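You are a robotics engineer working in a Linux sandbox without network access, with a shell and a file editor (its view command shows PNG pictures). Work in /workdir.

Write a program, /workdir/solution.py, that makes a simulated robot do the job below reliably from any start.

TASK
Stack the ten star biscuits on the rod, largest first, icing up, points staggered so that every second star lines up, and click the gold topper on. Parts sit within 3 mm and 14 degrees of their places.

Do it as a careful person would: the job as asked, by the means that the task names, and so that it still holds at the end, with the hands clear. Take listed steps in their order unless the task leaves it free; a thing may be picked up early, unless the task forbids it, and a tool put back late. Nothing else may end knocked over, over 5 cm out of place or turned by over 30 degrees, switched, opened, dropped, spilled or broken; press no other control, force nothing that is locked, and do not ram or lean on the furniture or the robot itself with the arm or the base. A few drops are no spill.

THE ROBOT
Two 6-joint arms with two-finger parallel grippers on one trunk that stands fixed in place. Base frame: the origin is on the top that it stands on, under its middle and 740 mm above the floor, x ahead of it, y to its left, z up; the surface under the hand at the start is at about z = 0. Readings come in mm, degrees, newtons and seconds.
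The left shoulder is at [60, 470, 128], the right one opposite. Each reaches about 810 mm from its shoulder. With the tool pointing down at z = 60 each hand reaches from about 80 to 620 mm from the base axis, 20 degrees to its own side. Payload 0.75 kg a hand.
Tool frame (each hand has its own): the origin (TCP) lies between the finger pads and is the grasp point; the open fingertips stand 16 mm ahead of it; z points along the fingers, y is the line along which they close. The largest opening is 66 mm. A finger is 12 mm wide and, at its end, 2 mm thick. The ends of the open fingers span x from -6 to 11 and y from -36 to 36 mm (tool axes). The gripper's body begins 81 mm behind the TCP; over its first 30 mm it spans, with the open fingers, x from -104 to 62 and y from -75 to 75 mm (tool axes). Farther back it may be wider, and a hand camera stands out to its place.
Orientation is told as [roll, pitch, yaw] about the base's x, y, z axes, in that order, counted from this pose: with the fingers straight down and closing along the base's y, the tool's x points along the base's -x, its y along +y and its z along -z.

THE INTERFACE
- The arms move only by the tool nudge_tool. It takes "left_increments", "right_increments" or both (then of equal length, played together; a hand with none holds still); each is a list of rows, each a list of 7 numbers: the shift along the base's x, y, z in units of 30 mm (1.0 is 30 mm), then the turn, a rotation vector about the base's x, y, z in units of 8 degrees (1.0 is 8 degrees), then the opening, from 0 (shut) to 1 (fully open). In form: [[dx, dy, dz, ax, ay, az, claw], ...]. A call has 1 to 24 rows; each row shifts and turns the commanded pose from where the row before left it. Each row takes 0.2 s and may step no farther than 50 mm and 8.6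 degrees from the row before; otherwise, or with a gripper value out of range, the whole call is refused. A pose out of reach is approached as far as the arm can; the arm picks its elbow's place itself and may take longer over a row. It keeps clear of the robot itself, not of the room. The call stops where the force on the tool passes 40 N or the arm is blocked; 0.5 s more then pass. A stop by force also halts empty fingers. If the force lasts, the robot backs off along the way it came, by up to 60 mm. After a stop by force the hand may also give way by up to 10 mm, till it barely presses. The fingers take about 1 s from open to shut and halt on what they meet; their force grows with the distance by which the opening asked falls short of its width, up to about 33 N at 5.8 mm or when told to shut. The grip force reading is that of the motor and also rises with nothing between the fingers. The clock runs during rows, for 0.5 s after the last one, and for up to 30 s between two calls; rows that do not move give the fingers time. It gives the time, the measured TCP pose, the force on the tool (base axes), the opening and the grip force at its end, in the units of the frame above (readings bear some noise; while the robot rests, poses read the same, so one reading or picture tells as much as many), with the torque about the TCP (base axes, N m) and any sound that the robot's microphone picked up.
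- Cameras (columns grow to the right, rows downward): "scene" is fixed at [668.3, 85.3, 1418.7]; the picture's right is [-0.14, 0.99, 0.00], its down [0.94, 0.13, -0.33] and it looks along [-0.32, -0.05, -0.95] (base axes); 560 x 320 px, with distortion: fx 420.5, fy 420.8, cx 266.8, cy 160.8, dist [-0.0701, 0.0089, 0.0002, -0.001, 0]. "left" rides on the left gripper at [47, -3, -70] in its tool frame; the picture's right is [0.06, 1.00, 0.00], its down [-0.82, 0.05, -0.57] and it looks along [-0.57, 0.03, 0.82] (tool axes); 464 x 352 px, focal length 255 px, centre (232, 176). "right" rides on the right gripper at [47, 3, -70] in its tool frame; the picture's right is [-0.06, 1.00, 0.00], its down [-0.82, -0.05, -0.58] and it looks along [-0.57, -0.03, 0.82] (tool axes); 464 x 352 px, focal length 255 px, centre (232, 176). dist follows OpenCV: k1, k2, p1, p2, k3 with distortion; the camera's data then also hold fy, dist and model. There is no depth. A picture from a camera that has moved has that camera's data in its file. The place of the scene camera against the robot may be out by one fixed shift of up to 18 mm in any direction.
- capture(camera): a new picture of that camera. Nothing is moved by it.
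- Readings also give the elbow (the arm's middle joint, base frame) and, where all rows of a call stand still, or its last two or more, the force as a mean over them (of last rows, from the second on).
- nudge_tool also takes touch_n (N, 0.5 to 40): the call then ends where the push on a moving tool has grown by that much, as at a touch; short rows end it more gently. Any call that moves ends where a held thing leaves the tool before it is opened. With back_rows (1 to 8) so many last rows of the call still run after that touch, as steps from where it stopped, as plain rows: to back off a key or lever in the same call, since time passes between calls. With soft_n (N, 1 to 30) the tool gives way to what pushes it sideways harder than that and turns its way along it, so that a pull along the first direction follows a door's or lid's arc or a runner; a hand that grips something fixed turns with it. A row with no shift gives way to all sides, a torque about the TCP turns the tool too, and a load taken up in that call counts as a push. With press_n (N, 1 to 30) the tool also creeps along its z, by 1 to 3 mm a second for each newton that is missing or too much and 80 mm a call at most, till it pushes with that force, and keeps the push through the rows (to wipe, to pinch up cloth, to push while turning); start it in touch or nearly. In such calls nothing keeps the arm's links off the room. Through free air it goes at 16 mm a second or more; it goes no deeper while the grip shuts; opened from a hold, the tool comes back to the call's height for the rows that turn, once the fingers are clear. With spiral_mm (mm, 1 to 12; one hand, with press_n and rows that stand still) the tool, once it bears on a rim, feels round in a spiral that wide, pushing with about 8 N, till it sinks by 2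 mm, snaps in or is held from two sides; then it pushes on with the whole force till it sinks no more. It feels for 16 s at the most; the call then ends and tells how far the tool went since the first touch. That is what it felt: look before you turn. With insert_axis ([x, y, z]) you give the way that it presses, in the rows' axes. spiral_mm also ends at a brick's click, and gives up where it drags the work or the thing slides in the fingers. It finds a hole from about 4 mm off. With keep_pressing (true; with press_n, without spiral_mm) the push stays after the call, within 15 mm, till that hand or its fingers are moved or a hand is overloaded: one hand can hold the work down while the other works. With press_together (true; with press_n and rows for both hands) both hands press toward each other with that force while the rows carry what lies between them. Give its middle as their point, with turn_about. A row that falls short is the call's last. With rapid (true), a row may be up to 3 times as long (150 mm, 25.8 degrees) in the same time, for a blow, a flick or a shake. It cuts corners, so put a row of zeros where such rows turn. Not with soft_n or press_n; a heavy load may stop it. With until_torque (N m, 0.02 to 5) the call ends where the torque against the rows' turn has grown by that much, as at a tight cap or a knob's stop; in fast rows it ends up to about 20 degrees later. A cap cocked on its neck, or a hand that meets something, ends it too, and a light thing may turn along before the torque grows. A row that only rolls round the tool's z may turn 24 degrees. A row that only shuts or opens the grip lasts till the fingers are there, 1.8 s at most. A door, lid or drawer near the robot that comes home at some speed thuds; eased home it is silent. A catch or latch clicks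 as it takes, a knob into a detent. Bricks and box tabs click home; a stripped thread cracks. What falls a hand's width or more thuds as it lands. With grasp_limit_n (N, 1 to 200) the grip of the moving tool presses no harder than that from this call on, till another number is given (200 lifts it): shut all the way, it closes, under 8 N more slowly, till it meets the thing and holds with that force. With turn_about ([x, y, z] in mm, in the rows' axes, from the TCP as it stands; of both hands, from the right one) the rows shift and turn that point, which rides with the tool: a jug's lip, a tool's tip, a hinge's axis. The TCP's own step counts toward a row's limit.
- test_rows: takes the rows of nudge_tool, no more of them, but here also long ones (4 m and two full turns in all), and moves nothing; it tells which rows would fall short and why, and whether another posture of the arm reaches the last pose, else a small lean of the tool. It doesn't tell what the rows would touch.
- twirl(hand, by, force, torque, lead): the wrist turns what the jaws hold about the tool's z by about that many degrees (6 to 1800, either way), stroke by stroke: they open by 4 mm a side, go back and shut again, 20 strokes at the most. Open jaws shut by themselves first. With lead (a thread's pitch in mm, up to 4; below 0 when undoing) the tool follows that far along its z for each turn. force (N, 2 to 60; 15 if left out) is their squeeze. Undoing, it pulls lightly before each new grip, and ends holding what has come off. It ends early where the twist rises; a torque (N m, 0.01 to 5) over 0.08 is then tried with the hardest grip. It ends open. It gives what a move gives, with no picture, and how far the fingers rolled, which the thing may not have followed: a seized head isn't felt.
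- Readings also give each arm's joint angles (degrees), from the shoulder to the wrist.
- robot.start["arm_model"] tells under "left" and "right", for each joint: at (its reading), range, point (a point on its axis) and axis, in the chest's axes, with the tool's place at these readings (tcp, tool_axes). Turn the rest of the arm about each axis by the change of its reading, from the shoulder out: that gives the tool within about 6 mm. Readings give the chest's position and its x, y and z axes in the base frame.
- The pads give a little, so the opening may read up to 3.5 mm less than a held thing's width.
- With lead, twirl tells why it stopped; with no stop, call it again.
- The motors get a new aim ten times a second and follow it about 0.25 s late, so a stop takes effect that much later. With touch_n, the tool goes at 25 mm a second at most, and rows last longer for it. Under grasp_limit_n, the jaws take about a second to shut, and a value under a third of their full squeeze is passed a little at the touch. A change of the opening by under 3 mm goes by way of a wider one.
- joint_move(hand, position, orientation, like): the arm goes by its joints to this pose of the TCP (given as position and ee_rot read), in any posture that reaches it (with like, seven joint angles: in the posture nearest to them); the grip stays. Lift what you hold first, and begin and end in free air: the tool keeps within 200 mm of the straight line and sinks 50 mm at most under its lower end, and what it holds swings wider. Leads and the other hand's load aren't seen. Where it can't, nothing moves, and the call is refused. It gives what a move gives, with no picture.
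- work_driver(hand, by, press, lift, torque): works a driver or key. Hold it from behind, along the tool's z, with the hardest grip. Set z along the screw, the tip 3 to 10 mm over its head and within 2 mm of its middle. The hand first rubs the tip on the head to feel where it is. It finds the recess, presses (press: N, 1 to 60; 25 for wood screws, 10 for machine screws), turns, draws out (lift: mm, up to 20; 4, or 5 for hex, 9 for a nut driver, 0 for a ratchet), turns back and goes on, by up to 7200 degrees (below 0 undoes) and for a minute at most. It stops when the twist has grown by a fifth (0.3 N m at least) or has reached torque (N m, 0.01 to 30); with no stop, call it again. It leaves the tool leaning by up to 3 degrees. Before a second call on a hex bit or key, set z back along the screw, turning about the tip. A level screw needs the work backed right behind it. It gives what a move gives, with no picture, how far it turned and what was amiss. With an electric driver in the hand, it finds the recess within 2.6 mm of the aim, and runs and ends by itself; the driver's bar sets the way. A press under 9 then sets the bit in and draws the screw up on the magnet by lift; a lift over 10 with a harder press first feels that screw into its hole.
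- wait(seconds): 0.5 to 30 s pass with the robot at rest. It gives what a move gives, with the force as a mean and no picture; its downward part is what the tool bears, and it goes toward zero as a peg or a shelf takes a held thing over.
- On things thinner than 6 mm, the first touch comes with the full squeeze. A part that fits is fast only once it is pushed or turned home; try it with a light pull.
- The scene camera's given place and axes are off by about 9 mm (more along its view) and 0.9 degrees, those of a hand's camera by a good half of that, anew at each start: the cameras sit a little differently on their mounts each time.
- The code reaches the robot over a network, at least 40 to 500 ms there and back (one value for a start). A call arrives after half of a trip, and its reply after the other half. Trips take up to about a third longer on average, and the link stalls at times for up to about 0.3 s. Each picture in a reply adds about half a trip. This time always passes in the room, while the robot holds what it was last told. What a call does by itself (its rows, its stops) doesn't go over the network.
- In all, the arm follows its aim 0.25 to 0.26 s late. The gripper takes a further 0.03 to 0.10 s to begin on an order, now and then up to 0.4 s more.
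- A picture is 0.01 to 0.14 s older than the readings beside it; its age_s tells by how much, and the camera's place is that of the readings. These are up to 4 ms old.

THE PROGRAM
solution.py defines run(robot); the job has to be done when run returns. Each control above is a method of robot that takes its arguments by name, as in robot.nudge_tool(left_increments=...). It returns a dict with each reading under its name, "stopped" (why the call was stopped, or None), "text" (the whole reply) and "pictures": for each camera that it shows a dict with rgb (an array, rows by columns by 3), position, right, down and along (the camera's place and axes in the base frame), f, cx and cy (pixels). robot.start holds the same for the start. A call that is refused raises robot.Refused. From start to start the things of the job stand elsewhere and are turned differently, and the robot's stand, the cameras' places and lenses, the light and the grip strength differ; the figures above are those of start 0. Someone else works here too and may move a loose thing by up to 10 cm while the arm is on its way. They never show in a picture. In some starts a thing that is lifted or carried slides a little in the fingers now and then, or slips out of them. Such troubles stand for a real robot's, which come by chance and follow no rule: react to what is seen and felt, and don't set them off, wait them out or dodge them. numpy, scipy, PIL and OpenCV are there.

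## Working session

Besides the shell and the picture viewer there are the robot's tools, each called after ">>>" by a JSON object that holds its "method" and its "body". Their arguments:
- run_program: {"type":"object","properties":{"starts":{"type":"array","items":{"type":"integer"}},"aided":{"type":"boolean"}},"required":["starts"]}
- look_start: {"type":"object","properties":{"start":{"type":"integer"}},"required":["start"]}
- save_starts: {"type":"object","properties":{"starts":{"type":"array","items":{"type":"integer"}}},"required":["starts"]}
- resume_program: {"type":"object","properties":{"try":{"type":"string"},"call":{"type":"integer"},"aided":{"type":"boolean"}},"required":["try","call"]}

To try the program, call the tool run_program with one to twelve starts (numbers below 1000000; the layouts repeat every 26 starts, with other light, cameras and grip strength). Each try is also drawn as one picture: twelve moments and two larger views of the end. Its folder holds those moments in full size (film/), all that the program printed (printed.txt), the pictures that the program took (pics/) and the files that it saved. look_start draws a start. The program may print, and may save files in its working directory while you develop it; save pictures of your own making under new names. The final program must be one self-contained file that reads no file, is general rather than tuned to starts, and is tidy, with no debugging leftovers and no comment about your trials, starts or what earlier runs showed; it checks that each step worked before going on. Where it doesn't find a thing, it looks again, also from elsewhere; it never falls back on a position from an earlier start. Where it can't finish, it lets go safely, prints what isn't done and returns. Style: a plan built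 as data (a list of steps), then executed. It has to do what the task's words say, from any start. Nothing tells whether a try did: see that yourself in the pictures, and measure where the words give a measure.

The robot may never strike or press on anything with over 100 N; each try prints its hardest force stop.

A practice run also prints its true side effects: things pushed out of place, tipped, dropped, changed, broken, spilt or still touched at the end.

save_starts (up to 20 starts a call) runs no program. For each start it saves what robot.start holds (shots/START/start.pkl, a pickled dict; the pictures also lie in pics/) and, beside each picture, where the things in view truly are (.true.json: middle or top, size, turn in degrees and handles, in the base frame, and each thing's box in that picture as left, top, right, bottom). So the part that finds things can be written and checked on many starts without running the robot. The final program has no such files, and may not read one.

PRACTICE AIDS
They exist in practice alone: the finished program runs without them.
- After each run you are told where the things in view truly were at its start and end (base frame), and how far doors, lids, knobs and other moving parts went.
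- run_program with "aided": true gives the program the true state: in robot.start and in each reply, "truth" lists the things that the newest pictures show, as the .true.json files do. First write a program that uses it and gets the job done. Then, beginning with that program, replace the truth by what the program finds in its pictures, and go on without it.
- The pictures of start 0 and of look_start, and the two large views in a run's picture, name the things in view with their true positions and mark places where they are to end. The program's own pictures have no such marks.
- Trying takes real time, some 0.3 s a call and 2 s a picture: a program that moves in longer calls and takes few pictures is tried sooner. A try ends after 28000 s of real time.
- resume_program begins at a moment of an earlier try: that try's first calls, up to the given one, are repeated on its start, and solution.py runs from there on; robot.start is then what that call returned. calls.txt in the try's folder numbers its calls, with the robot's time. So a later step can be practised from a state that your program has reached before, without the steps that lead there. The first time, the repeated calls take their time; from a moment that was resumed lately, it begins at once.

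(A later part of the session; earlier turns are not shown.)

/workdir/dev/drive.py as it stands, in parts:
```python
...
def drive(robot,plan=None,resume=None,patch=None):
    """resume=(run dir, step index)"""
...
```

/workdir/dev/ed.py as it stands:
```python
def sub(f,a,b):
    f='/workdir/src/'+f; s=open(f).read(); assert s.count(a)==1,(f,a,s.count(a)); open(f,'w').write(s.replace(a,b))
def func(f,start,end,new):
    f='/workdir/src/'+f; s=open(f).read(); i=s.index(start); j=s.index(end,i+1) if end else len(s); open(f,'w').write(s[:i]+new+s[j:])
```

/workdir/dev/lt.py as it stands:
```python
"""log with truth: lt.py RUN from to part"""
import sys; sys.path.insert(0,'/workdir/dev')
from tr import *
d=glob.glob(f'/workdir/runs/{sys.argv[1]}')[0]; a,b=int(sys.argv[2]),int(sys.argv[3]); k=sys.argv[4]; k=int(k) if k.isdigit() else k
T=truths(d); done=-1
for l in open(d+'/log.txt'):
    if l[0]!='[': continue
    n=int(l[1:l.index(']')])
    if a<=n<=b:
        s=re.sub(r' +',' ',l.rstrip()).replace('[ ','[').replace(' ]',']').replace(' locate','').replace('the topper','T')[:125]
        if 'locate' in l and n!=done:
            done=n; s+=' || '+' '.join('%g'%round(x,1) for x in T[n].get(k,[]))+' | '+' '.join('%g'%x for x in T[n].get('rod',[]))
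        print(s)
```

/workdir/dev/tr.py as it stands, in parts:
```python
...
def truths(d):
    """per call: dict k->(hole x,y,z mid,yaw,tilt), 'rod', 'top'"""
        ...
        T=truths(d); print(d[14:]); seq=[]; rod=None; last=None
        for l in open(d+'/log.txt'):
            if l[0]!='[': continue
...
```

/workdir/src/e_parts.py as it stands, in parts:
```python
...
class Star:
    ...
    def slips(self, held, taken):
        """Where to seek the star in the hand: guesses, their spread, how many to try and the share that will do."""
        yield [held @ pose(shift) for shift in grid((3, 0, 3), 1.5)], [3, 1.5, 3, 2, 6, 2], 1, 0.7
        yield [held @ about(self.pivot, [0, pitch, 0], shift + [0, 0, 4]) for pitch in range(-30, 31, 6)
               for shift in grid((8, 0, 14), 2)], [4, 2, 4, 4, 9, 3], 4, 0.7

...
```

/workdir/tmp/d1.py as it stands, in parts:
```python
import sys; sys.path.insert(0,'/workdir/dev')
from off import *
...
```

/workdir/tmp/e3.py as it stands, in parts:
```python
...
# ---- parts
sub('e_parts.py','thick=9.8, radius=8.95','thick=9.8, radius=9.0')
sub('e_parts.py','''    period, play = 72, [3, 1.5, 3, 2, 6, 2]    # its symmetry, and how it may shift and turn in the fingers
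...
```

```bash
cd /workdir; python3 - <<'E'
import sys,re; sys.path.insert(0,'dev')
from tr import *
d='runs/044_start3'; T=truths(d); done=-1
for l in open(d+'/log.txt'):
    if l[0]!='[': continue
    n=int(l[1:l.index(']')])
    s=re.sub(r' +',' ',l.rstrip()).replace('[ ','[').replace(' ]',']').replace(' locate','')[:118]
    k=0 if 'star 1' in l else 1
    if 'locate' in l and n!=done:
        done=n; s+=' || '+' '.join('%g'%round(x,1) for x in T[n-52].get(k,[]))+' | '+' '.join('%g'%x for x in T[n-52].get('rod',[])[[0,1,4]]) if 'rod' in T[n-52] else ''
    if 72<n<165: print(s)
E
```

```text
[73] star 1 [103. -274.4 -1.3 0.2 -0.2 -10.8] 1.00 in hand [16.7 0. -24.6 0.7 3. -0.] w 66.3 || 109.2 -272.1 6 -11 0 | 185 23 0
[74] grip 0.0 -> 65.7 21.7
[75] glide z=68.7 err [-2.1 -1.7 -3.6 -0.4 0.5 -0.4] F [0.4 1.5 -10.2]
[76] star 1 [99.9 -275.5 41.6 -0.1 0.1 -11.3] 1.00 in hand [16.7 0.1 -24.5 0.7 2.7 -0.] w 65.7 || 106.2 -273.1 49 -11 0 | 185 23 0
[79] star 1 [238.6 83.4 156.8 -2.2 0.9 135.2] 0.94 in hand [16.4 -0. -24.3 0.4 2.6 -0.1] w 65.7 || 243.5 86.6 163 136 3 | 185 23 0
[81] star 1 [116.2 -28.9 177.6 -0.8 0.1 135.3] 1.00 in hand [16.4 0.1 -24.3 1. 2.5 0.2] w 65.7 || 121.5 -25.5 184 135 1 | 185 23 0
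[81] rod [179.72 21.14 153.17] share [0.74 1.]
[82] glide z=193.5 err [-1. 1.5 2.1 -0.2 -0.4 -0.2] F [-7.1 -13. -5.6]
[83] star 1 [176.7 20.5 172.2 2.3 -0.9 134.7] 1.00 in hand [16.4 0.1 -24.3 0.7 2.5 0.1] w 65.7 || 181.5 23.5 179 135 2 | 185 23 0
[83] rod [175.72 25.29 153.] share [0.67]
[83] LINEUP [179.5 20.95 153.17] 0
[84] plunge -5.5 err [-0.3 0.8 7.5 -1. -0.8 -0.4] F [-0.4 -0.3 3.7]
[84] centre err [-0.3 0.8 7.5 -1. -0.8 -0.4] q [64. 19. 77. 28. 73. -74.]
[85] plunge -1.0 err [-0.8 0.8 -1.3 -0. -0.3 -0.4] F [-4.1 -10.6 -1.8]
[87] centre err [-0.4 -0.4 0.2 -0.2 -0.5 -0.4] q [64. 20. 77. 28. 73. -74.]
[88] plunge 2.5 err [-0.5 -0.4 -1.1 -0.1 -0.5 -0.3] F [-0.4 -2.9 7.8]
[89] star 1 [177.9 23.1 152.1 0.3 0.5 134.8] 1.00 in hand [16.4 0.1 -24.3 1. 2.5 0.2] w 65.7 || 183.5 26.5 159 135 0 | 185 23 0
[89] centre err [-0.5 -0.4 -1.1 -0.1 -0.5 -0.3] q [64. 20. 77. 28. 73. -74.]
[90] plunge 4.5 err [-1.5 -0.5 -2.8 0.2 -0.5 -0.4] F [-5.8 -16.4 1.2]
[91] star 1 [178. 23.1 152.7 4.1 4.6 134.6] 1.00 in hand [17.5 0.1 -22.1 1. -3.1 -0.] w 65.7 || 184.5 25.5 160 135 6 | 185 23 0
[91] PROBE star 1 right False
[92] glide z=185.8 err [0.1 -2.1 2.2 -0.1 0.1 -0.1] F [-1.4 -1.5 -7.6]
[93] glide z=190.9 err [0. -0.7 1.8 -0.1 -0.1 -0.3] F [1.9 3.9 -4.2]
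[94] star 1 [177.1 22.9 170.6 2.9 0.4 134.8] 1.00 in hand [17.8 0.2 -21.4 0.9 -4.7 -0.1] w 65.6 || 182.5 25.5 178 135 3 | 185 23 0
[94] rod [175.33 25.99 153.] share [0.53]
[94] LINEUP [179.63 21.06 153.17] 1
[95] plunge -5.5 err [-0.1 0. 1.9 -0.1 -1.6 -0.3] F [-4.7 -11.6 -4.]
[95] centre err [-0.1 0. 1.9 -0.1 -1.6 -0.3] q [67. 21. 73. 22. 76. -70.]
[96] plunge -1.0 err [0.3 -0.6 -0.2 -0.2 -1.6 -0.3] F [1. 2. 4.7]
[100] centre err [-0.4 -0.5 -1.9 -0.5 -1.2 -0.1] q [67. 21. 73. 21. 75. -70.]
[101] plunge 2.5 err [-1.1 -0.4 -3.1 -0.6 -1.1 0.2] F [2.3 1.3 8.5]
[102] star 1 [178. 23.3 152.4 5.1 4.4 135.4] 1.00 in hand [18.4 0.2 -19. 0.8 -10.3 -0.] w 65.6 || 183.5 25.6 160 136 7 | 185 23 0
[102] PROBE star 1 right False
[103] glide z=184.6 err [0.4 -0.8 2.8 0. 0.1 -0.2] F [2.2 8. -2.4]
[104] glide z=189.9 err [1.7 0. -3.7 0.5 0. -0.1] F [-5.2 -14.7 -6.5]
[105] star 1 [178.4 21.1 164.4 1.3 -0.2 134.9] 1.00 in hand [18.4 0.1 -19. 0.8 -10.4 -0.1] w 65.5 || 183.5 24.5 172 135 1 | 185 23 0
[105] rod [174.99 25.77 153.] share [0.27]
[105] LINEUP [179.63 21.06 153.17] 2
[106] plunge -5.5 err [1.2 -0. 5. -0.7 -0.3 0.3] F [1.1 1.3 3.9]
[107] centre err [0.2 0.7 4.7 -0.5 -0.2 0.4] q [69. 23. 68. 14. 80. -66.]
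[108] plunge -1.0 err [-0.3 0.1 -1.7 0.1 0.2 0.3] F [-0.5 -5.2 1.5]
[108] centre err [-0.3 0.1 -1.7 0.1 0.2 0.3] q [69. 24. 68. 14. 80. -66.]
[109] plunge 2.5 err [-0.1 0. -4.5 0.1 0.2 0.3] F [1.5 3.5 4.8]
[110] star 1 [179.9 20.6 148.7 -0.3 -0.1 135.3] 1.00 in hand [18.3 0.2 -19. 0.9 -10.3 -0.] w 65.5 || 184.5 23.6 156 136 0 | 185 23 0
[110] plunge 4.5 err [-0.1 0. -4.5 0.1 0.2 0.3] F [1.5 3.5 4.8]
[111] star 1 [179.9 20.6 148.7 -0.2 -0.1 135.3] 1.00 in hand [18.4 0.2 -19. 0.9 -10.4 -0.] w 65.5 || 184.5 23.6 156 136 0 | 185 23 0
[112] plunge 6.5 err [-0.4 0.7 -10.1 0.8 0.3 0.2] F [-4.8 -11.6 -3.6]
[113] star 1 [179.7 20. 143.1 -0.8 0.3 135.2] 1.00 in hand [18.4 0.2 -19. 0.9 -10.4 -0.] w 65.5 || 184.5 23.5 150 135 1 | 185 23 0
[113] PROBE star 1 right True
[114] glide z=141.7 err [-1.6 0.7 -1.6 0.2 0.3 0.3] F [3.3 4.4 5.2]
[115] star 1 [179.6 20.1 118.1 -0.4 -0.1 135.3] 1.00 in hand [18.3 0.1 -19.1 0.9 -10.4 -0.] w 65.5 || 184.5 23.5 125 135 0 | 185 23 0
[116] glide z=117.2 err [-1.5 0.8 -0.4 -0. 0.2 0.2] F [1.9 1.9 3.8]
[117] star 1 [179.5 20. 94.7 -0.1 -0.1 135.2] 0.96 in hand [18.4 0.1 -19. 0.9 -10.4 -0.] w 65.5 || 184.5 23.5 102 135 0 | 185 23 0
[118] glide z=93.9 err [-1. 0.5 0.5 -0.2 0.1 0.1] F [2.2 1.8 4.6]
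[119] star 1 [179.3 20.6 72.4 0.1 -0.2 135.1] 0.96 in hand [18.4 0.1 -19.1 0.8 -10.4 -0.] w 65.5 || 184.5 23.5 79 135 0 | 185 23 0
[120] glide z=71.3 err [-1.6 0.6 -2.4 0. 0.1 -0.] F [2.5 1.4 5.]
[121] star 1 [179.7 20.2 46.9 -0.1 0. 135.] 0.96 in hand [18.4 0.1 -19. 0.8 -10.4 -0.1] w 65.5 || 184.5 23.5 54 135 0 | 185 23 0
[122] glide z=68.0 err [0.1 2.6 -2.5 0.5 -0.5 -0.4] F [3.4 7. 4.]
[122] STRAIGHTEN 13.6 (np.float64(135.0), 0.0)
[123] star 1 [177.5 19.4 45.3 6.8 7.2 134.6] 0.95 in hand [16.3 0.1 -23.8 0.7 1.6 -0.1] w 65.6 || 183.5 21.5 53 135 10 | 184 22 0
[124] glide z=68.6 err [-1.6 2.9 -0.4 0.5 0.5 0.5] F [-5.1 -15.2 0.4]
[125] star 1 [178.1 18.5 44.9 -0.7 -0. 135.5] 0.95 in hand [16.3 0.1 -23.8 0.8 1.6 -0.1] w 65.6 || 183.5 21.6 52 136 1 | 184 21 0
[126] glide z=49.5 err [-1.5 2.8 -0.4 0.7 0.4 0.9] F [1.1 -3.8 7.2]
[127] star 1 [178.1 18.7 25.8 -0.8 0.2 135.9] 0.95 in hand [16.3 0.1 -23.8 0.8 1.6 -0.1] w 65.6 || 183.5 21.6 33 136 1 | 184 21 0
[128] plunge 0.0 err [-0.2 3.4 -0.4 1.1 0.5 0.6] F [0. -2.9 5.2]
[129] grip 66.0 -> 66.1 0.3
[130] glide z=45.5 err [1.5 0.1 -0.2 0.4 -0.3 -0.7] F [0.4 1.7 3.2]
[131] glide z=48.7 err [-1.6 -0.5 -1.1 0.2 -0.1 -0.1] F [1.3 -3.9 -9.]
[132] glide z=58.7 err [3.6 -0.8 5.2 -0.2 -0.3 0.2] F [0.4 1.6 -7.]
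[133] star 1 [178.1 18. 21.2 -0. 0.1 136.8] 0.90 in hand [-3.1 0.7 -45.3 0.3 24.3 1.] w 66.0 || 183.6 20.7 28 137 0 | 184 21 0
[134] glide z=79.8 err [2. -2. 3. -0.3 -0.1 -0.2] F [-0.1 0.2 -7.2]
[135] glide z=112.6 err [2.3 -2.7 4.3 -0.3 -0.2 0.] F [0.1 1.5 -7.3]
[136] star 1 [178.2 17.9 21.5 -0.4 -0.4 64.7] 0.97 in hand [1.3 6.2 -105.3 1.3 25.1 -73.1] w 66.0 || 183.6 20.7 28 137 0 | 184 21 0
[136] === step 2 stack [1]
[136] choose star 2 left [314.23 454.67 0. 0. 0. -58.85] lean 30 cost 5.2
[139] star 2 [315.1 454.9 0.6 0.3 -0. -58.7] 1.00 in hand [10.8 5. -76.9 0.9 7.1 0.2] w 65.8 || 316.6 458.9 6 14 0 | 184 21 0
[140] glide z=44.2 err [1.1 -1. 0.7 -0.4 -0.1 -0.3] F [0.8 1.9 7.7]
[141] star 2 [315.5 454.9 0.7 0.3 -0.1 -58.7] 1.00 in hand [10.8 -6.3 -45.4 -2.8 6.7 0.3] w 65.8 || 316.6 458.9 6 14 0 | 184 21 0
[142] plunge -4.5 err [1.6 1.2 4.2 1.2 -0.4 -0.4] F [-1.9 -0.2 3.4]
[143] star 2 [315.4 455.1 0.6 0.4 -0. -58.8] 1.00 in hand [11.7 -1.5 -36.1 -1. 6.7 0.3] w 65.8 || 316.6 458.9 6 14 0 | 184 21 0
[144] centre err [0.1 2.1 3.6 1.3 -0. -0.] q [-24. -9. 148. 43. 44. -115.]
[145] plunge 3.0 err [-0.2 -1.2 -2.9 -0.2 0.1 -0.4] F [-0.5 -0.9 4.8]
[146] glide z=23.1 err [-0.1 -1.4 0.2 -0.3 0.1 -0.1] F [0.5 1. 6.3]
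[147] plunge 0.0 err [0.2 -2.2 0.1 -0.7 -0. 0.1] F [0. 0.6 7.3]
[148] grip 0.0 -> 61.3 21.7
[149] glide z=65.9 err [-0.3 0.5 0.3 0.2 0.1 0.] F [3.5 -0.5 -9.9]
[150] star 2 [314.8 454. 45.2 0.5 -0.6 -58.1] 0.85 in hand [15.7 0.4 -22.7 1.1 6.1 0.6] w 61.3 || 316.6 457.9 51 14 0 | 184 21 0
[153] star 2 [162.6 -45.6 172.9 -2.4 -4.4 -43.5] 0.70 in hand [17.4 0.2 -21.5 0.5 -0.1 0.3] w 61.3 || 165 -42.2 178 29 5 | 184 21 0
[153] star 2 [162.2 -45.2 173. -2.5 -4.5 -43.4] 0.98 in hand [16.9 0.2 -21.3 0.5 -0.3 0.4] w 61.3
[155] star 2 [242. 54.9 172.1 -0.5 0.5 -43.2] 1.00 in hand [16.6 0.1 -21.3 0.3 -0.2 0.3] w 61.3 || 246 57.8 177 29 1 | 184 21 0
[155] rod [179.92 18.4 153.54] share [0.79 1.]
[156] glide z=189.8 err [0.1 1. -2.1 0.3 0.2 0.3] F [-0.9 14.3 -4.4]
[157] star 2 [182.9 17.8 166.6 -1.6 -0.1 -43.1] 1.00 in hand [16.7 0.1 -21.4 0.2 -0.2 0.2] w 61.3 || 186 19.8 172 29 2 | 184 21 0
[157] rod [190.54 9.01 153.] share [0.6]
[157] LINEUP [180.22 18.71 153.54] 0
[158] plunge -5.5 err [0.3 0.6 6.7 -0.5 -0.8 0.] F [-0.6 4.2 1.1]
[163] centre err [-0.7 -0.3 6.9 -0.2 -0.7 -0.4] q [83. 6. 95. -19. 59. 48.]
[164] plunge -1.0 err [-0.4 -0.7 1.7 0. -0.4 -0.3] F [-0.9 3.1 2.6]
```

```bash
cd /workdir; python3 - <<'E'
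import sys; sys.path.insert(0,'/workdir/dev')
from ed import *
sub('e_parts.py','[3, 1.5, 3, 2, 6, 2], 1, 0.7','[3, 1.5, 3, 2, 6, 2], 1, 0.8')
E
cat > solution.py <<'E'
import sys; sys.path.insert(0,'/workdir/dev'); import drive
def run(robot): drive.drive(robot,patch=lambda m:setattr(m,'TRIES',7))
E
(while true; do free -m | awk '/Mem/{print $3}'; sleep 60; done > tmp/mem.txt 2>&1 &)
```

```text
(no output)
```

>>> {"method": "run_program", "body": {"starts": [1,7,9,11,12,13,14,15,16,17], "aided": true}}

```text
start 1: the program ran to its end; ended at 968 s after 532 calls; force stops 0; side effects: none; picture: runs/045_start1/film.png
truly, at the start (base frame, mm): biscuit tree stand middle [263.0, 5.0, 77.0], turned 15.0 degrees; iced star biscuit middle [304.0, -345.0, 6.0], turned 157.0 degrees; iced star biscuit middle [212.0, 190.0, 6.0], turned -32.0 degrees; iced star biscuit middle [488.0, 380.0, 6.0], turned 16.0 degrees; iced star biscuit middle [490.0, -117.0, 6.0], turned 128.0 degrees; iced star biscuit middle [289.0, 383.0, 6.0], turned -109.0 degrees; iced star biscuit middle [101.0, -31.0, 6.0], turned 10.0 degrees; iced star biscuit middle [447.0, 87.0, 6.0], turned 127.0 degrees; iced star biscuit middle [170.0, -178.0, 6.0], turned 68.0 degrees; iced star biscuit middle [430.0, 272.0, 6.0], turned -100.0 degrees; iced star biscuit middle [344.0, 244.0, 6.0], turned 4.0 degrees; star topper middle [-30.0, 93.0, 23.0], turned -89.0 degrees
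truly, at the end (base frame, mm): biscuit tree stand middle [263.0, 4.0, 77.0], turned 15.0 degrees; iced star biscuit middle [265.0, -2.0, 28.0], turned -155.0 degrees; iced star biscuit middle [266.0, 7.0, 40.0], turned -42.0 degrees; iced star biscuit middle [263.0, 9.0, 52.0], turned -8.0 degrees; iced star biscuit middle [258.0, 3.0, 64.0], turned 101.0 degrees; iced star biscuit middle [264.0, 1.0, 76.0], turned -151.0 degrees; iced star biscuit middle [265.0, 6.0, 88.0], turned -43.0 degrees; iced star biscuit middle [261.0, 1.0, 100.0], turned 137.0 degrees; iced star biscuit middle [262.0, 6.0, 112.0], turned 29.0 degrees; iced star biscuit middle [264.0, 2.0, 124.0], turned -152.0 degrees; iced star biscuit middle [264.0, 6.0, 136.0], turned -44.0 degrees; star topper middle [263.0, 4.0, 166.0], turned -60.0 degrees
243 star 5 is not where it was
455 no arm reaches star 10

start 7: the program ran to its end; ended at 820 s after 518 calls; force stops 0; side effects: none; picture: runs/045_start7/film.png
truly, at the start (base frame, mm): biscuit tree stand middle [293.0, 105.0, 77.0], turned -4.0 degrees; iced star biscuit middle [175.0, -209.0, 6.0], turned 14.0 degrees; iced star biscuit middle [64.0, 208.0, 6.0], turned -99.0 degrees; iced star biscuit middle [472.0, 367.0, 6.0], turned -144.0 degrees; iced star biscuit middle [530.0, -104.0, 6.0], turned 111.0 degrees; iced star biscuit middle [301.0, 340.0, 6.0], turned 109.0 degrees; iced star biscuit middle [347.0, -61.0, 6.0], turned -151.0 degrees; iced star biscuit middle [435.0, 65.0, 6.0], turned 10.0 degrees; iced star biscuit middle [348.0, -167.0, 6.0], turned -81.0 degrees; iced star biscuit middle [463.0, 246.0, 6.0], turned -124.0 degrees; iced star biscuit middle [567.0, -201.0, 6.0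], turned -1.0 degrees; star topper middle [216.0, 417.0, 23.0], turned 121.0 degrees
truly, at the end (base frame, mm): biscuit tree stand middle [293.0, 103.0, 77.0], turned -4.0 degrees; iced star biscuit middle [293.0, 109.0, 28.0], turned 0.0 degrees; iced star biscuit middle [295.0, 107.0, 40.0], turned -37.0 degrees; iced star biscuit middle [290.0, 100.0, 52.0], turned 144.0 degrees; iced star biscuit middle [288.0, 102.0, 64.0], turned 108.0 degrees; iced star biscuit middle [289.0, 105.0, 76.0], turned 72.0 degrees; iced star biscuit middle [292.0, 100.0, 88.0], turned 180.0 degrees; iced star biscuit middle [292.0, 107.0, 100.0], turned 0.0 degrees; iced star biscuit middle [295.0, 102.0, 112.0], turned -109.0 degrees; iced star biscuit middle [295.0, 101.0, 124.0], turned -144.0 degrees; iced star biscuit middle [292.0, 105.0, 136.0], turned 36.0 degrees; star topper middle [293.0, 103.0, 166.0], turned 118.0 degrees
487 the topper does not click

start 9: the program ran to its end; ended at 736 s after 494 calls; force stops 0; side effects: none; picture: runs/045_start9/film.png
truly, at the start (base frame, mm): biscuit tree stand middle [243.0, 57.0, 77.0], turned 0.0 degrees; iced star biscuit middle [146.0, -314.0, 6.0], turned 0.0 degrees; iced star biscuit middle [233.0, 239.0, 6.0], turned 16.0 degrees; iced star biscuit middle [437.0, 276.0, 6.0], turned 96.0 degrees; iced star biscuit middle [390.0, -49.0, 6.0], turned -174.0 degrees; iced star biscuit middle [259.0, 400.0, 6.0], turned -179.0 degrees; iced star biscuit middle [118.0, -82.0, 6.0], turned 156.0 degrees; iced star biscuit middle [261.0, -142.0, 6.0], turned 177.0 degrees; iced star biscuit middle [444.0, -223.0, 6.0], turned 6.0 degrees; iced star biscuit middle [396.0, 47.0, 6.0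], turned -5.0 degrees; iced star biscuit middle [131.0, -200.0, 6.0], turned -23.0 degrees; star topper middle [86.0, 151.0, 23.0], turned 80.0 degrees
truly, at the end (base frame, mm): biscuit tree stand middle [241.0, 54.0, 77.0], turned 1.0 degrees; iced star biscuit middle [246.0, 57.0, 28.0], turned -58.0 degrees; iced star biscuit middle [238.0, 58.0, 40.0], turned 51.0 degrees; iced star biscuit middle [237.0, 54.0, 52.0], turned 87.0 degrees; iced star biscuit middle [243.0, 50.0, 64.0], turned -166.0 degrees; iced star biscuit middle [244.0, 51.0, 76.0], turned -130.0 degrees; iced star biscuit middle [242.0, 50.0, 88.0], turned -166.0 degrees; iced star biscuit middle [244.0, 52.0, 100.0], turned -130.0 degrees; iced star biscuit middle [240.0, 56.0, 112.0], turned 50.0 degrees; iced star biscuit middle [241.0, 56.0, 124.0], turned 14.0 degrees; iced star biscuit middle [242.0, 56.0, 136.0], turned -22.0 degrees; star topper middle [241.0, 54.0, 166.0], turned 121.0 degrees
315 star 7 is not where it was

start 11: the program ran to its end; ended at 837 s after 507 calls; force stops 0; side effects: none; picture: runs/045_start11/film.png
truly, at the start (base frame, mm): biscuit tree stand middle [260.0, 40.0, 77.0], turned -25.0 degrees; iced star biscuit middle [311.0, -359.0, 6.0], turned 0.0 degrees; iced star biscuit middle [252.0, 220.0, 6.0], turned 22.0 degrees; iced star biscuit middle [403.0, 435.0, 6.0], turned 42.0 degrees; iced star biscuit middle [530.0, -73.0, 6.0], turned 85.0 degrees; iced star biscuit middle [488.0, 212.0, 6.0], turned 82.0 degrees; iced star biscuit middle [281.0, -198.0, 6.0], turned 126.0 degrees; iced star biscuit middle [469.0, 92.0, 6.0], turned -36.0 degrees; iced star biscuit middle [69.0, -147.0, 6.0], turned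 102.0 degrees; iced star biscuit middle [392.0, 204.0, 6.0], turned -115.0 degrees; iced star biscuit middle [456.0, -269.0, 6.0], turned 121.0 degrees; star topper middle [572.0, 205.0, 23.0], turned -10.0 degrees
truly, at the end (base frame, mm): biscuit tree stand middle [259.0, 39.0, 77.0], turned -25.0 degrees; iced star biscuit middle [258.0, 44.0, 28.0], turned 14.0 degrees; iced star biscuit middle [261.0, 43.0, 40.0], turned -22.0 degrees; iced star biscuit middle [264.0, 41.0, 52.0], turned -57.0 degrees; iced star biscuit middle [256.0, 37.0, 64.0], turned 122.0 degrees; iced star biscuit middle [256.0, 39.0, 76.0], turned 86.0 degrees; iced star biscuit middle [257.0, 37.0, 88.0], turned 122.0 degrees; iced star biscuit middle [263.0, 40.0, 100.0], turned -58.0 degrees; iced star biscuit middle [257.0, 38.0, 112.0], turned 122.0 degrees; iced star biscuit middle [261.0, 37.0, 124.0], turned -130.0 degrees; iced star biscuit middle [260.0, 37.0, 136.0], turned -166.0 degrees; star topper middle [260.0, 39.0, 166.0], turned -59.0 degrees
468 the topper does not go onto the rod
477 the topper has to be gripped anew

start 12: the program ran to its end; ended at 1614 s after 809 calls; force stops 0; side effects: none; picture: runs/045_start12/film.png
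truly, at the start (base frame, mm): biscuit tree stand middle [196.0, -40.0, 77.0], turned -96.0 degrees; iced star biscuit middle [108.0, -319.0, 6.0], turned -19.0 degrees; iced star biscuit middle [189.0, 143.0, 6.0], turned 100.0 degrees; iced star biscuit middle [367.0, 387.0, 6.0], turned -167.0 degrees; iced star biscuit middle [288.0, -203.0, 6.0], turned 77.0 degrees; iced star biscuit middle [189.0, 354.0, 6.0], turned -172.0 degrees; iced star biscuit middle [292.0, -375.0, 6.0], turned -143.0 degrees; iced star biscuit middle [431.0, 28.0, 6.0], turned -148.0 degrees; iced star biscuit middle [348.0, -83.0, 6.0], turned 62.0 degrees; iced star biscuit middle [461.0, 230.0, 6.0], turned 27.0 degrees; iced star biscuit middle [434.0, -116.0, 6.0], turned -130.0 degrees; star topper middle [85.0, 157.0, 23.0], turned -125.0 degrees
truly, at the end (base frame, mm): biscuit tree stand middle [196.0, -41.0, 77.0], turned -96.0 degrees; iced star biscuit middle [191.0, -41.0, 28.0], turned 85.0 degrees; iced star biscuit middle [128.0, 142.0, 48.0], turned 149.0 degrees; iced star biscuit middle [367.0, 387.0, 6.0], turned -167.0 degrees; iced star biscuit middle [288.0, -203.0, 6.0], turned 77.0 degrees; iced star biscuit middle [189.0, 354.0, 6.0], turned -172.0 degrees; iced star biscuit middle [292.0, -375.0, 6.0], turned -143.0 degrees; iced star biscuit middle [431.0, 28.0, 6.0], turned -148.0 degrees; iced star biscuit middle [348.0, -83.0, 6.0], turned 62.0 degrees; iced star biscuit middle [461.0, 230.0, 6.0], turned 27.0 degrees; iced star biscuit middle [434.0, -116.0, 6.0], turned -130.0 degrees
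123 the right arm was stopped: stopped in row 10 (right hand): the held thing left the tool; the commanded pose is now the measured one
239 star 2 is nowhere to be seen
353 star 2 is nowhere to be seen
467 star 2 is nowhere to be seen
581 star 2 is nowhere to be seen
695 star 2 is nowhere to be seen
809 star 2 is nowhere to be seen
gave up at stack [1] Trouble('star 2 is nowhere to be seen')

start 13: the program ran to its end; ended at 1739 s after 866 calls; force stops 0; side effects: none; picture: runs/045_start13/film.png
truly, at the start (base frame, mm): biscuit tree stand middle [238.0, -64.0, 77.0], turned -73.0 degrees; iced star biscuit middle [275.0, -454.0, 6.0], turned -82.0 degrees; iced star biscuit middle [294.0, 147.0, 6.0], turned -38.0 degrees; iced star biscuit middle [513.0, 254.0, 6.0], turned 142.0 degrees; iced star biscuit middle [395.0, -173.0, 6.0], turned -74.0 degrees; iced star biscuit middle [430.0, 106.0, 6.0], turned -90.0 degrees; iced star biscuit middle [132.0, -249.0, 6.0], turned -155.0 degrees; iced star biscuit middle [603.0, -101.0, 6.0], turned -142.0 degrees; iced star biscuit middle [420.0, -285.0, 6.0], turned -175.0 degrees; iced star biscuit middle [229.0, 292.0, 6.0], turned 162.0 degrees; iced star biscuit middle [421.0, 21.0, 6.0], turned -44.0 degrees; star topper middle [380.0, 354.0, 23.0], turned 101.0 degrees
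truly, at the end (base frame, mm): biscuit tree stand middle [247.0, 1.0, 77.0], turned -76.0 degrees; iced star biscuit middle [332.0, -9.0, 22.0], turned 7.0 degrees; iced star biscuit middle [294.0, 147.0, 6.0], turned -38.0 degrees; iced star biscuit middle [513.0, 254.0, 6.0], turned 142.0 degrees; iced star biscuit middle [395.0, -173.0, 6.0], turned -74.0 degrees; iced star biscuit middle [430.0, 106.0, 6.0], turned -90.0 degrees; iced star biscuit middle [132.0, -249.0, 6.0], turned -155.0 degrees; iced star biscuit middle [603.0, -101.0, 6.0], turned -142.0 degrees; iced star biscuit middle [420.0, -285.0, 6.0], turned -175.0 degrees; iced star biscuit middle [229.0, 292.0, 6.0], turned 162.0 degrees; iced star biscuit middle [421.0, 21.0, 6.0], turned -44.0 degrees; star topper middle [380.0, 354.0, 23.0], turned 101.0 degrees; separator plate middle [180.0, 800.0, 24.0], turned -90.0 degrees
71 the right arm was stopped: stopped in row 12 (right hand): the held thing left the tool; the commanded pose is now the measured one
206 star 1 is nowhere to be seen
338 star 1 is nowhere to be seen
470 star 1 is nowhere to be seen
602 star 1 is nowhere to be seen
734 star 1 is nowhere to be seen
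866 star 1 is nowhere to be seen
gave up at stack [0] Trouble('star 1 is nowhere to be seen')

start 14: the program ran to its end; ended at 719 s after 464 calls; force stops 0; side effects: none; picture: runs/045_start14/film.png
truly, at the start (base frame, mm): biscuit tree stand middle [268.0, -31.0, 77.0], turned 8.0 degrees; iced star biscuit middle [309.0, -296.0, 6.0], turned 97.0 degrees; iced star biscuit middle [239.0, 168.0, 6.0], turned 101.0 degrees; iced star biscuit middle [407.0, 214.0, 6.0], turned -154.0 degrees; iced star biscuit middle [149.0, -201.0, 6.0], turned 102.0 degrees; iced star biscuit middle [141.0, 303.0, 6.0], turned -173.0 degrees; iced star biscuit middle [460.0, -390.0, 6.0], turned -10.0 degrees; iced star biscuit middle [519.0, 21.0, 6.0], turned 127.0 degrees; iced star biscuit middle [517.0, -148.0, 6.0], turned -65.0 degrees; iced star biscuit middle [293.0, 392.0, 6.0], turned 20.0 degrees; iced star biscuit middle [618.0, 58.0, 6.0], turned -83.0 degrees; star topper middle [108.0, 196.0, 23.0], turned 109.0 degrees
truly, at the end (base frame, mm): biscuit tree stand middle [267.0, -32.0, 77.0], turned 8.0 degrees; iced star biscuit middle [261.0, -33.0, 28.0], turned 96.0 degrees; iced star biscuit middle [263.0, -35.0, 40.0], turned 132.0 degrees; iced star biscuit middle [266.0, -36.0, 52.0], turned 168.0 degrees; iced star biscuit middle [264.0, -35.0, 64.0], turned 132.0 degrees; iced star biscuit middle [265.0, -28.0, 76.0], turned 24.0 degrees; iced star biscuit middle [263.0, -30.0, 88.0], turned 59.0 degrees; iced star biscuit middle [263.0, -32.0, 100.0], turned 95.0 degrees; iced star biscuit middle [267.0, -29.0, 112.0], turned -13.0 degrees; iced star biscuit middle [268.0, -30.0, 124.0], turned -49.0 degrees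; iced star biscuit middle [269.0, -32.0, 136.0], turned -84.0 degrees; star topper middle [267.0, -32.0, 166.0], turned 120.0 degrees; separator plate middle [180.0, 800.0, 24.0], turned -90.0 degrees

start 15: the program ran to its end; ended at 1011 s after 523 calls; force stops 0; side effects: none; picture: runs/045_start15/film.png
truly, at the start (base frame, mm): biscuit tree stand middle [286.0, 33.0, 77.0], turned 101.0 degrees; iced star biscuit middle [156.0, -303.0, 6.0], turned -60.0 degrees; iced star biscuit middle [280.0, 251.0, 6.0], turned 7.0 degrees; iced star biscuit middle [481.0, 360.0, 6.0], turned -158.0 degrees; iced star biscuit middle [527.0, -83.0, 6.0], turned -173.0 degrees; iced star biscuit middle [221.0, 494.0, 6.0], turned 11.0 degrees; iced star biscuit middle [324.0, -170.0, 6.0], turned 3.0 degrees; iced star biscuit middle [601.0, 157.0, 6.0], turned 103.0 degrees; iced star biscuit middle [422.0, -250.0, 6.0], turned -56.0 degrees; iced star biscuit middle [419.0, 162.0, 6.0], turned -53.0 degrees; iced star biscuit middle [496.0, 63.0, 6.0], turned 149.0 degrees; star topper middle [71.0, 188.0, 23.0], turned -91.0 degrees
truly, at the end (base frame, mm): biscuit tree stand middle [287.0, 31.0, 77.0], turned 101.0 degrees; iced star biscuit middle [287.0, 37.0, 28.0], turned 12.0 degrees; iced star biscuit middle [283.0, 35.0, 40.0], turned 48.0 degrees; iced star biscuit middle [286.0, 27.0, 52.0], turned 157.0 degrees; iced star biscuit middle [288.0, 27.0, 64.0], turned -167.0 degrees; iced star biscuit middle [284.0, 32.0, 76.0], turned 85.0 degrees; iced star biscuit middle [285.0, 34.0, 88.0], turned 49.0 degrees; iced star biscuit middle [285.0, 32.0, 100.0], turned 85.0 degrees; iced star biscuit middle [289.0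, 33.0, 112.0], turned -23.0 degrees; iced star biscuit middle [290.0, 32.0, 124.0], turned -59.0 degrees; iced star biscuit middle [286.0, 30.0, 136.0], turned 121.0 degrees; star topper middle [287.0, 31.0, 166.0], turned -61.0 degrees
495 the topper has come loose

start 16: the program ran to its end; ended at 892 s after 586 calls; force stops 0; side effects: none; picture: runs/045_start16/film.png
truly, at the start (base frame, mm): biscuit tree stand middle [290.0, -25.0, 77.0], turned -94.0 degrees; iced star biscuit middle [254.0, -463.0, 6.0], turned 96.0 degrees; iced star biscuit middle [107.0, 146.0, 6.0], turned 92.0 degrees; iced star biscuit middle [373.0, 383.0, 6.0], turned 166.0 degrees; iced star biscuit middle [405.0, -217.0, 6.0], turned -85.0 degrees; iced star biscuit middle [597.0, 140.0, 6.0], turned -125.0 degrees; iced star biscuit middle [255.0, -274.0, 6.0], turned -137.0 degrees; iced star biscuit middle [416.0, 112.0, 6.0], turned -126.0 degrees; iced star biscuit middle [146.0, -257.0, 6.0], turned 60.0 degrees; iced star biscuit middle [417.0, -20.0, 6.0], turned -59.0 degrees; iced star biscuit middle [512.0, -265.0, 6.0], turned 119.0 degrees; star topper middle [303.0, 163.0, 23.0], turned 82.0 degrees
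truly, at the end (base frame, mm): biscuit tree stand middle [290.0, -28.0, 77.0], turned -88.0 degrees; iced star biscuit middle [285.0, -30.0, 28.0], turned 117.0 degrees; iced star biscuit middle [285.0, -27.0, 40.0], turned 81.0 degrees; iced star biscuit middle [286.0, -24.0, 52.0], turned 44.0 degrees; iced star biscuit middle [289.0, -24.0, 64.0], turned 8.0 degrees; iced star biscuit middle [291.0, -31.0, 76.0], turned -169.0 degrees; iced star biscuit middle [293.0, -26.0, 88.0], turned -61.0 degrees; iced star biscuit middle [290.0, -31.0, 100.0], turned -172.0 degrees; iced star biscuit middle [287.0, -28.0, 112.0], turned 81.0 degrees; iced star biscuit middle [292.0, -28.0, 124.0], turned -99.0 degrees; iced star biscuit middle [291.0, -29.0, 136.0], turned -135.0 degrees; star topper middle [298.0, 85.0, 23.0], turned 120.0 degrees
151 the rod is not where it was
513 the topper does not go onto the rod
523 the topper does not go onto the rod
532 the topper has to be gripped anew
549 the topper does not go onto the rod
558 the topper has to be gripped anew
575 the topper does not go onto the rod
586 the topper has to be gripped anew
gave up at crown [] Trouble('the topper has to be gripped anew')

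start 17: the program ran to its end; ended at 1494 s after 1126 calls; force stops 0; side effects: st top is still touched; picture: runs/045_start17/film.png
truly, at the start (base frame, mm): biscuit tree stand middle [257.0, -20.0, 77.0], turned -89.0 degrees; iced star biscuit middle [242.0, -345.0, 6.0], turned 162.0 degrees; iced star biscuit middle [78.0, 125.0, 6.0], turned 160.0 degrees; iced star biscuit middle [340.0, 285.0, 6.0], turned 1.0 degrees; iced star biscuit middle [497.0, -157.0, 6.0], turned 169.0 degrees; iced star biscuit middle [291.0, 137.0, 6.0], turned -30.0 degrees; iced star biscuit middle [266.0, -216.0, 6.0], turned 89.0 degrees; iced star biscuit middle [515.0, -12.0, 6.0], turned 138.0 degrees; iced star biscuit middle [486.0, -430.0, 6.0], turned 134.0 degrees; iced star biscuit middle [411.0, 42.0, 6.0], turned -90.0 degrees; iced star biscuit middle [389.0, -26.0, 6.0], turned -132.0 degrees; star topper middle [103.0, -45.0, 23.0], turned -117.0 degrees
truly, at the end (base frame, mm): biscuit tree stand middle [257.0, -19.0, 77.0], turned -89.0 degrees; iced star biscuit middle [253.0, -22.0, 40.0], turned 119.0 degrees; iced star biscuit middle [261.0, -16.0, 52.0], turned -62.0 degrees; iced star biscuit middle [258.0, -23.0, 64.0], turned -169.0 degrees; iced star biscuit middle [257.0, -15.0, 76.0], turned 11.0 degrees; iced star biscuit middle [254.0, -21.0, 88.0], turned 124.0 degrees; iced star biscuit middle [256.0, -21.0, 100.0], turned 159.0 degrees; iced star biscuit middle [258.0, -21.0, 112.0], turned -166.0 degrees; iced star biscuit middle [259.0, -18.0, 124.0], turned -59.0 degrees; iced star biscuit middle [258.0, -21.0, 136.0], turned -168.0 degrees; star topper middle [257.0, -18.0, 184.0], turned -76.0 degrees
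662 the topper does not go onto the rod
737 the topper does not go onto the rod
821 the topper does not go onto the rod
891 the topper does not go onto the rod
966 the topper does not go onto the rod
1037 the topper does not go onto the rod
1126 the topper does not go onto the rod
gave up at crown [] Trouble('the topper does not go onto the rod')
```

```bash
cd /workdir; sort -n tmp/mem.txt | tail -1; python3 dev/tr.py 045 > tmp/tr45.txt; grep -c . tmp/tr45.txt; awk '/^0/{printf "\n%s: ",$1; next}{printf "%s%s ",$2,($4=="ok"?"":"X")}' tmp/tr45.txt; echo; python3 dev/lt.py 045_start13 56 73 0; python3 dev/lt.py 045_start12 108 126 1
```

```text
2822
159

045_start1: 1 2 3 4 5 6 7X 7X 7X 7 8 9 10 T 
045_start11: 1 2 3 4 5 6 7 8 9X 9 10X 10 T 
045_start12: 1 
045_start13: 
045_start14: 1 2 3 4 5 6 7 8 9 10 T 
045_start15: 1 2 3 4 5 6 7 8X 8 9 10 T T 
045_start16: 1 2 3 4 5 6 7 8 9 10X 10 
045_start17: 1X 1 2X 2X 2X 2X 2 3 4 5X 5 6 7X 7X 7X 7 8 9 10X 10 TX TX TX TX TX TX TX TX TX TX TX TX TX TX TX TX TX TX TX TX TX TX TX TX TX TX TX TX TX TX TX TX TX TX TX TX TX TX TX TX TX TX 
045_start7: 1 2 3 4 5 6 7 8 9 10 T T 
045_start9: 1 2 3 4X 4 5 6 7 8 9 10 T 
[56] star 1 [270.1 -452.3 -0.2 -0.2 -0.3 -63.5] 1.00 in hand [8.7 -10.1 -45.5 -4. 12.2 0.3] w 66.2 || 270.2 -454.7 6 8 0 | 238 -64 77 -73 0
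[57] plunge -4.5 err [-0.4 3.9 4.3 2. 0.6 -0.4] F [-0.4 -3.5 4.5]
[58] star 1 [270.2 -452.5 -0.2 -0.3 -0.3 -63.4] 1.00 in hand [8.4 -4.3 -37. -1.9 13.1 0.5] w 66.2 || 270.2 -454.7 6 8 0 | 238 -64 77 -73 0
[59] centre err [-0.9 2.3 4.1 1.6 0.5 -0.4] q [44. -7. 151. -45. 57. 140.]
[60] plunge 3.0 err [1. -1.6 -1.5 -0.4 -0.1 -0.5] F [-1.3 0. 7.7]
[61] plunge 3.0 err [1.3 -1.6 -1.8 -0.5 -0.3 -0.3] F [-3.6 -0.3 10.9]
[62] glide z=27.1 err [1.3 -2.3 -0.9 -0.5 -0.5 -0.] F [-1.2 1.7 -6.6]
[63] star 1 [267.7 -453. -0.4 -0.5 -0.2 -63.6] 1.00 in hand [15.4 -0.1 -27.5 0.5 3. -0.2] w 66.2 || 268.2 -454.7 6 8 0 | 238 -64 77 -73 0
[64] glide z=23.9 err [1.1 0.8 1.5 0. -0.1 0.4] F [5.7 6.4 14.2]
[65] glide z=23.9 err [0.5 0.6 0.9 0.4 0.2 -0.1] F [-4.4 -8.8 7.5]
[66] star 1 [266.1 -448.6 -0.2 -0.3 -0.3 -63.8] 1.00 in hand [16.5 -0.1 -25.9 -0.2 2.4 -0.1] w 66.2 || 266.2 -450.7 6 8 0 | 238 -64 77 -73 0
[67] grip 0.0 -> 65.0 30.2
[68] glide z=69.9 err [-2.2 -0.8 -1.2 -0.1 0.7 0.2] F [1.7 1.3 -11.7]
[69] star 1 [264.4 -447. 43.8 0.1 0. -63.6] 1.00 in hand [16.6 -0.1 -25.8 -0.2 2.4 -0.] w 65.0 || 264.2 -448.7 50 8 1 | 238 -64 77 -73 0
[71] TROUBLE the right arm was stopped: stopped in row 12 (right hand): the held thing left the tool; the commanded pose is n
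[72] grip 0.0 -> 0.0 17.1
[73] grip 66.0 -> 66.1 0.1
[108] star 1 [193.6 -39.3 21.4 0.1 -0.3 31.2] 0.97 in hand [11. 1.1 -99.6 -0.5 23.9 2.3] w 65.7 || 193.5 143.8 6 190 0 | 196 -41 77 -96 0
[108] === step 2 stack [1]
[108] choose star 2 right [189.24 144.33 0. 0. 0. 46.79] lean 30 cost 1.9
[111] star 2 [189.6 145.4 -1.2 0.1 -0.3 46.9] 1.00 in hand [14. 3.5 -70.5 0.2 4.8 0.8] w 65.7 || 193.5 143.8 6 190 0 | 196 -41 77 -96 0
[112] glide z=42.2 err [-2.7 -1.3 -7. -0.4 0.9 0.] F [1.1 -1.3 3.6]
[113] star 2 [189.6 145.4 -1.9 0.1 -0.4 47.] 1.00 in hand [14.2 -0.2 -39. -0.6 5.7 0.] w 65.7 || 193.5 143.8 6 190 0 | 196 -41 77 -96 0
[114] plunge -4.5 err [-0.5 0.5 1.9 0.5 -0.1 -0.1] F [-0.4 -0.1 4.7]
[115] star 2 [189.5 145.4 -2. 0.2 -0.4 47.] 1.00 in hand [14.3 -0.5 -33.9 -0.7 5.7 0.1] w 65.7 || 193.5 143.8 6 190 0 | 196 -41 77 -96 0
[117] centre err [0.2 0.4 1.9 0.5 -0.3 0.] q [84. 44. 66. -25. 48. 49.]
[118] plunge 3.0 err [-0.1 -0.4 -4.3 0.1 -0.1 -0.] F [0.1 2.3 4.6]
[119] glide z=20.6 err [-0.9 0.1 -2.5 -0.1 0.2 0.1] F [-1.2 -18.7 2.5]
[119] plunge 0.0 err [-0.9 0. -1. -0.1 0.2 0.1] F [-1.2 -18.7 2.5]
[120] grip 0.0 -> 61.0 33.4
[121] glide z=64.9 err [-0.7 1.3 -2.7 -0. 0.3 0.4] F [-0.2 0.4 -9.1]
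[122] star 2 [188.1 146.7 42.6 0.1 -0.4 47.3] 1.00 in hand [15.5 -0. -21.3 -0. 5.2 -0.1] w 61.2 || 192.4 145.9 51 191 0 | 196 -41 77 -96 0
[123] TROUBLE the right arm was stopped: stopped in row 10 (right hand): the held thing left the tool; the commanded pose is 
[124] grip 0.0 -> 0.3 25.9
[125] grip 66.0 -> 66.0 0.0
```

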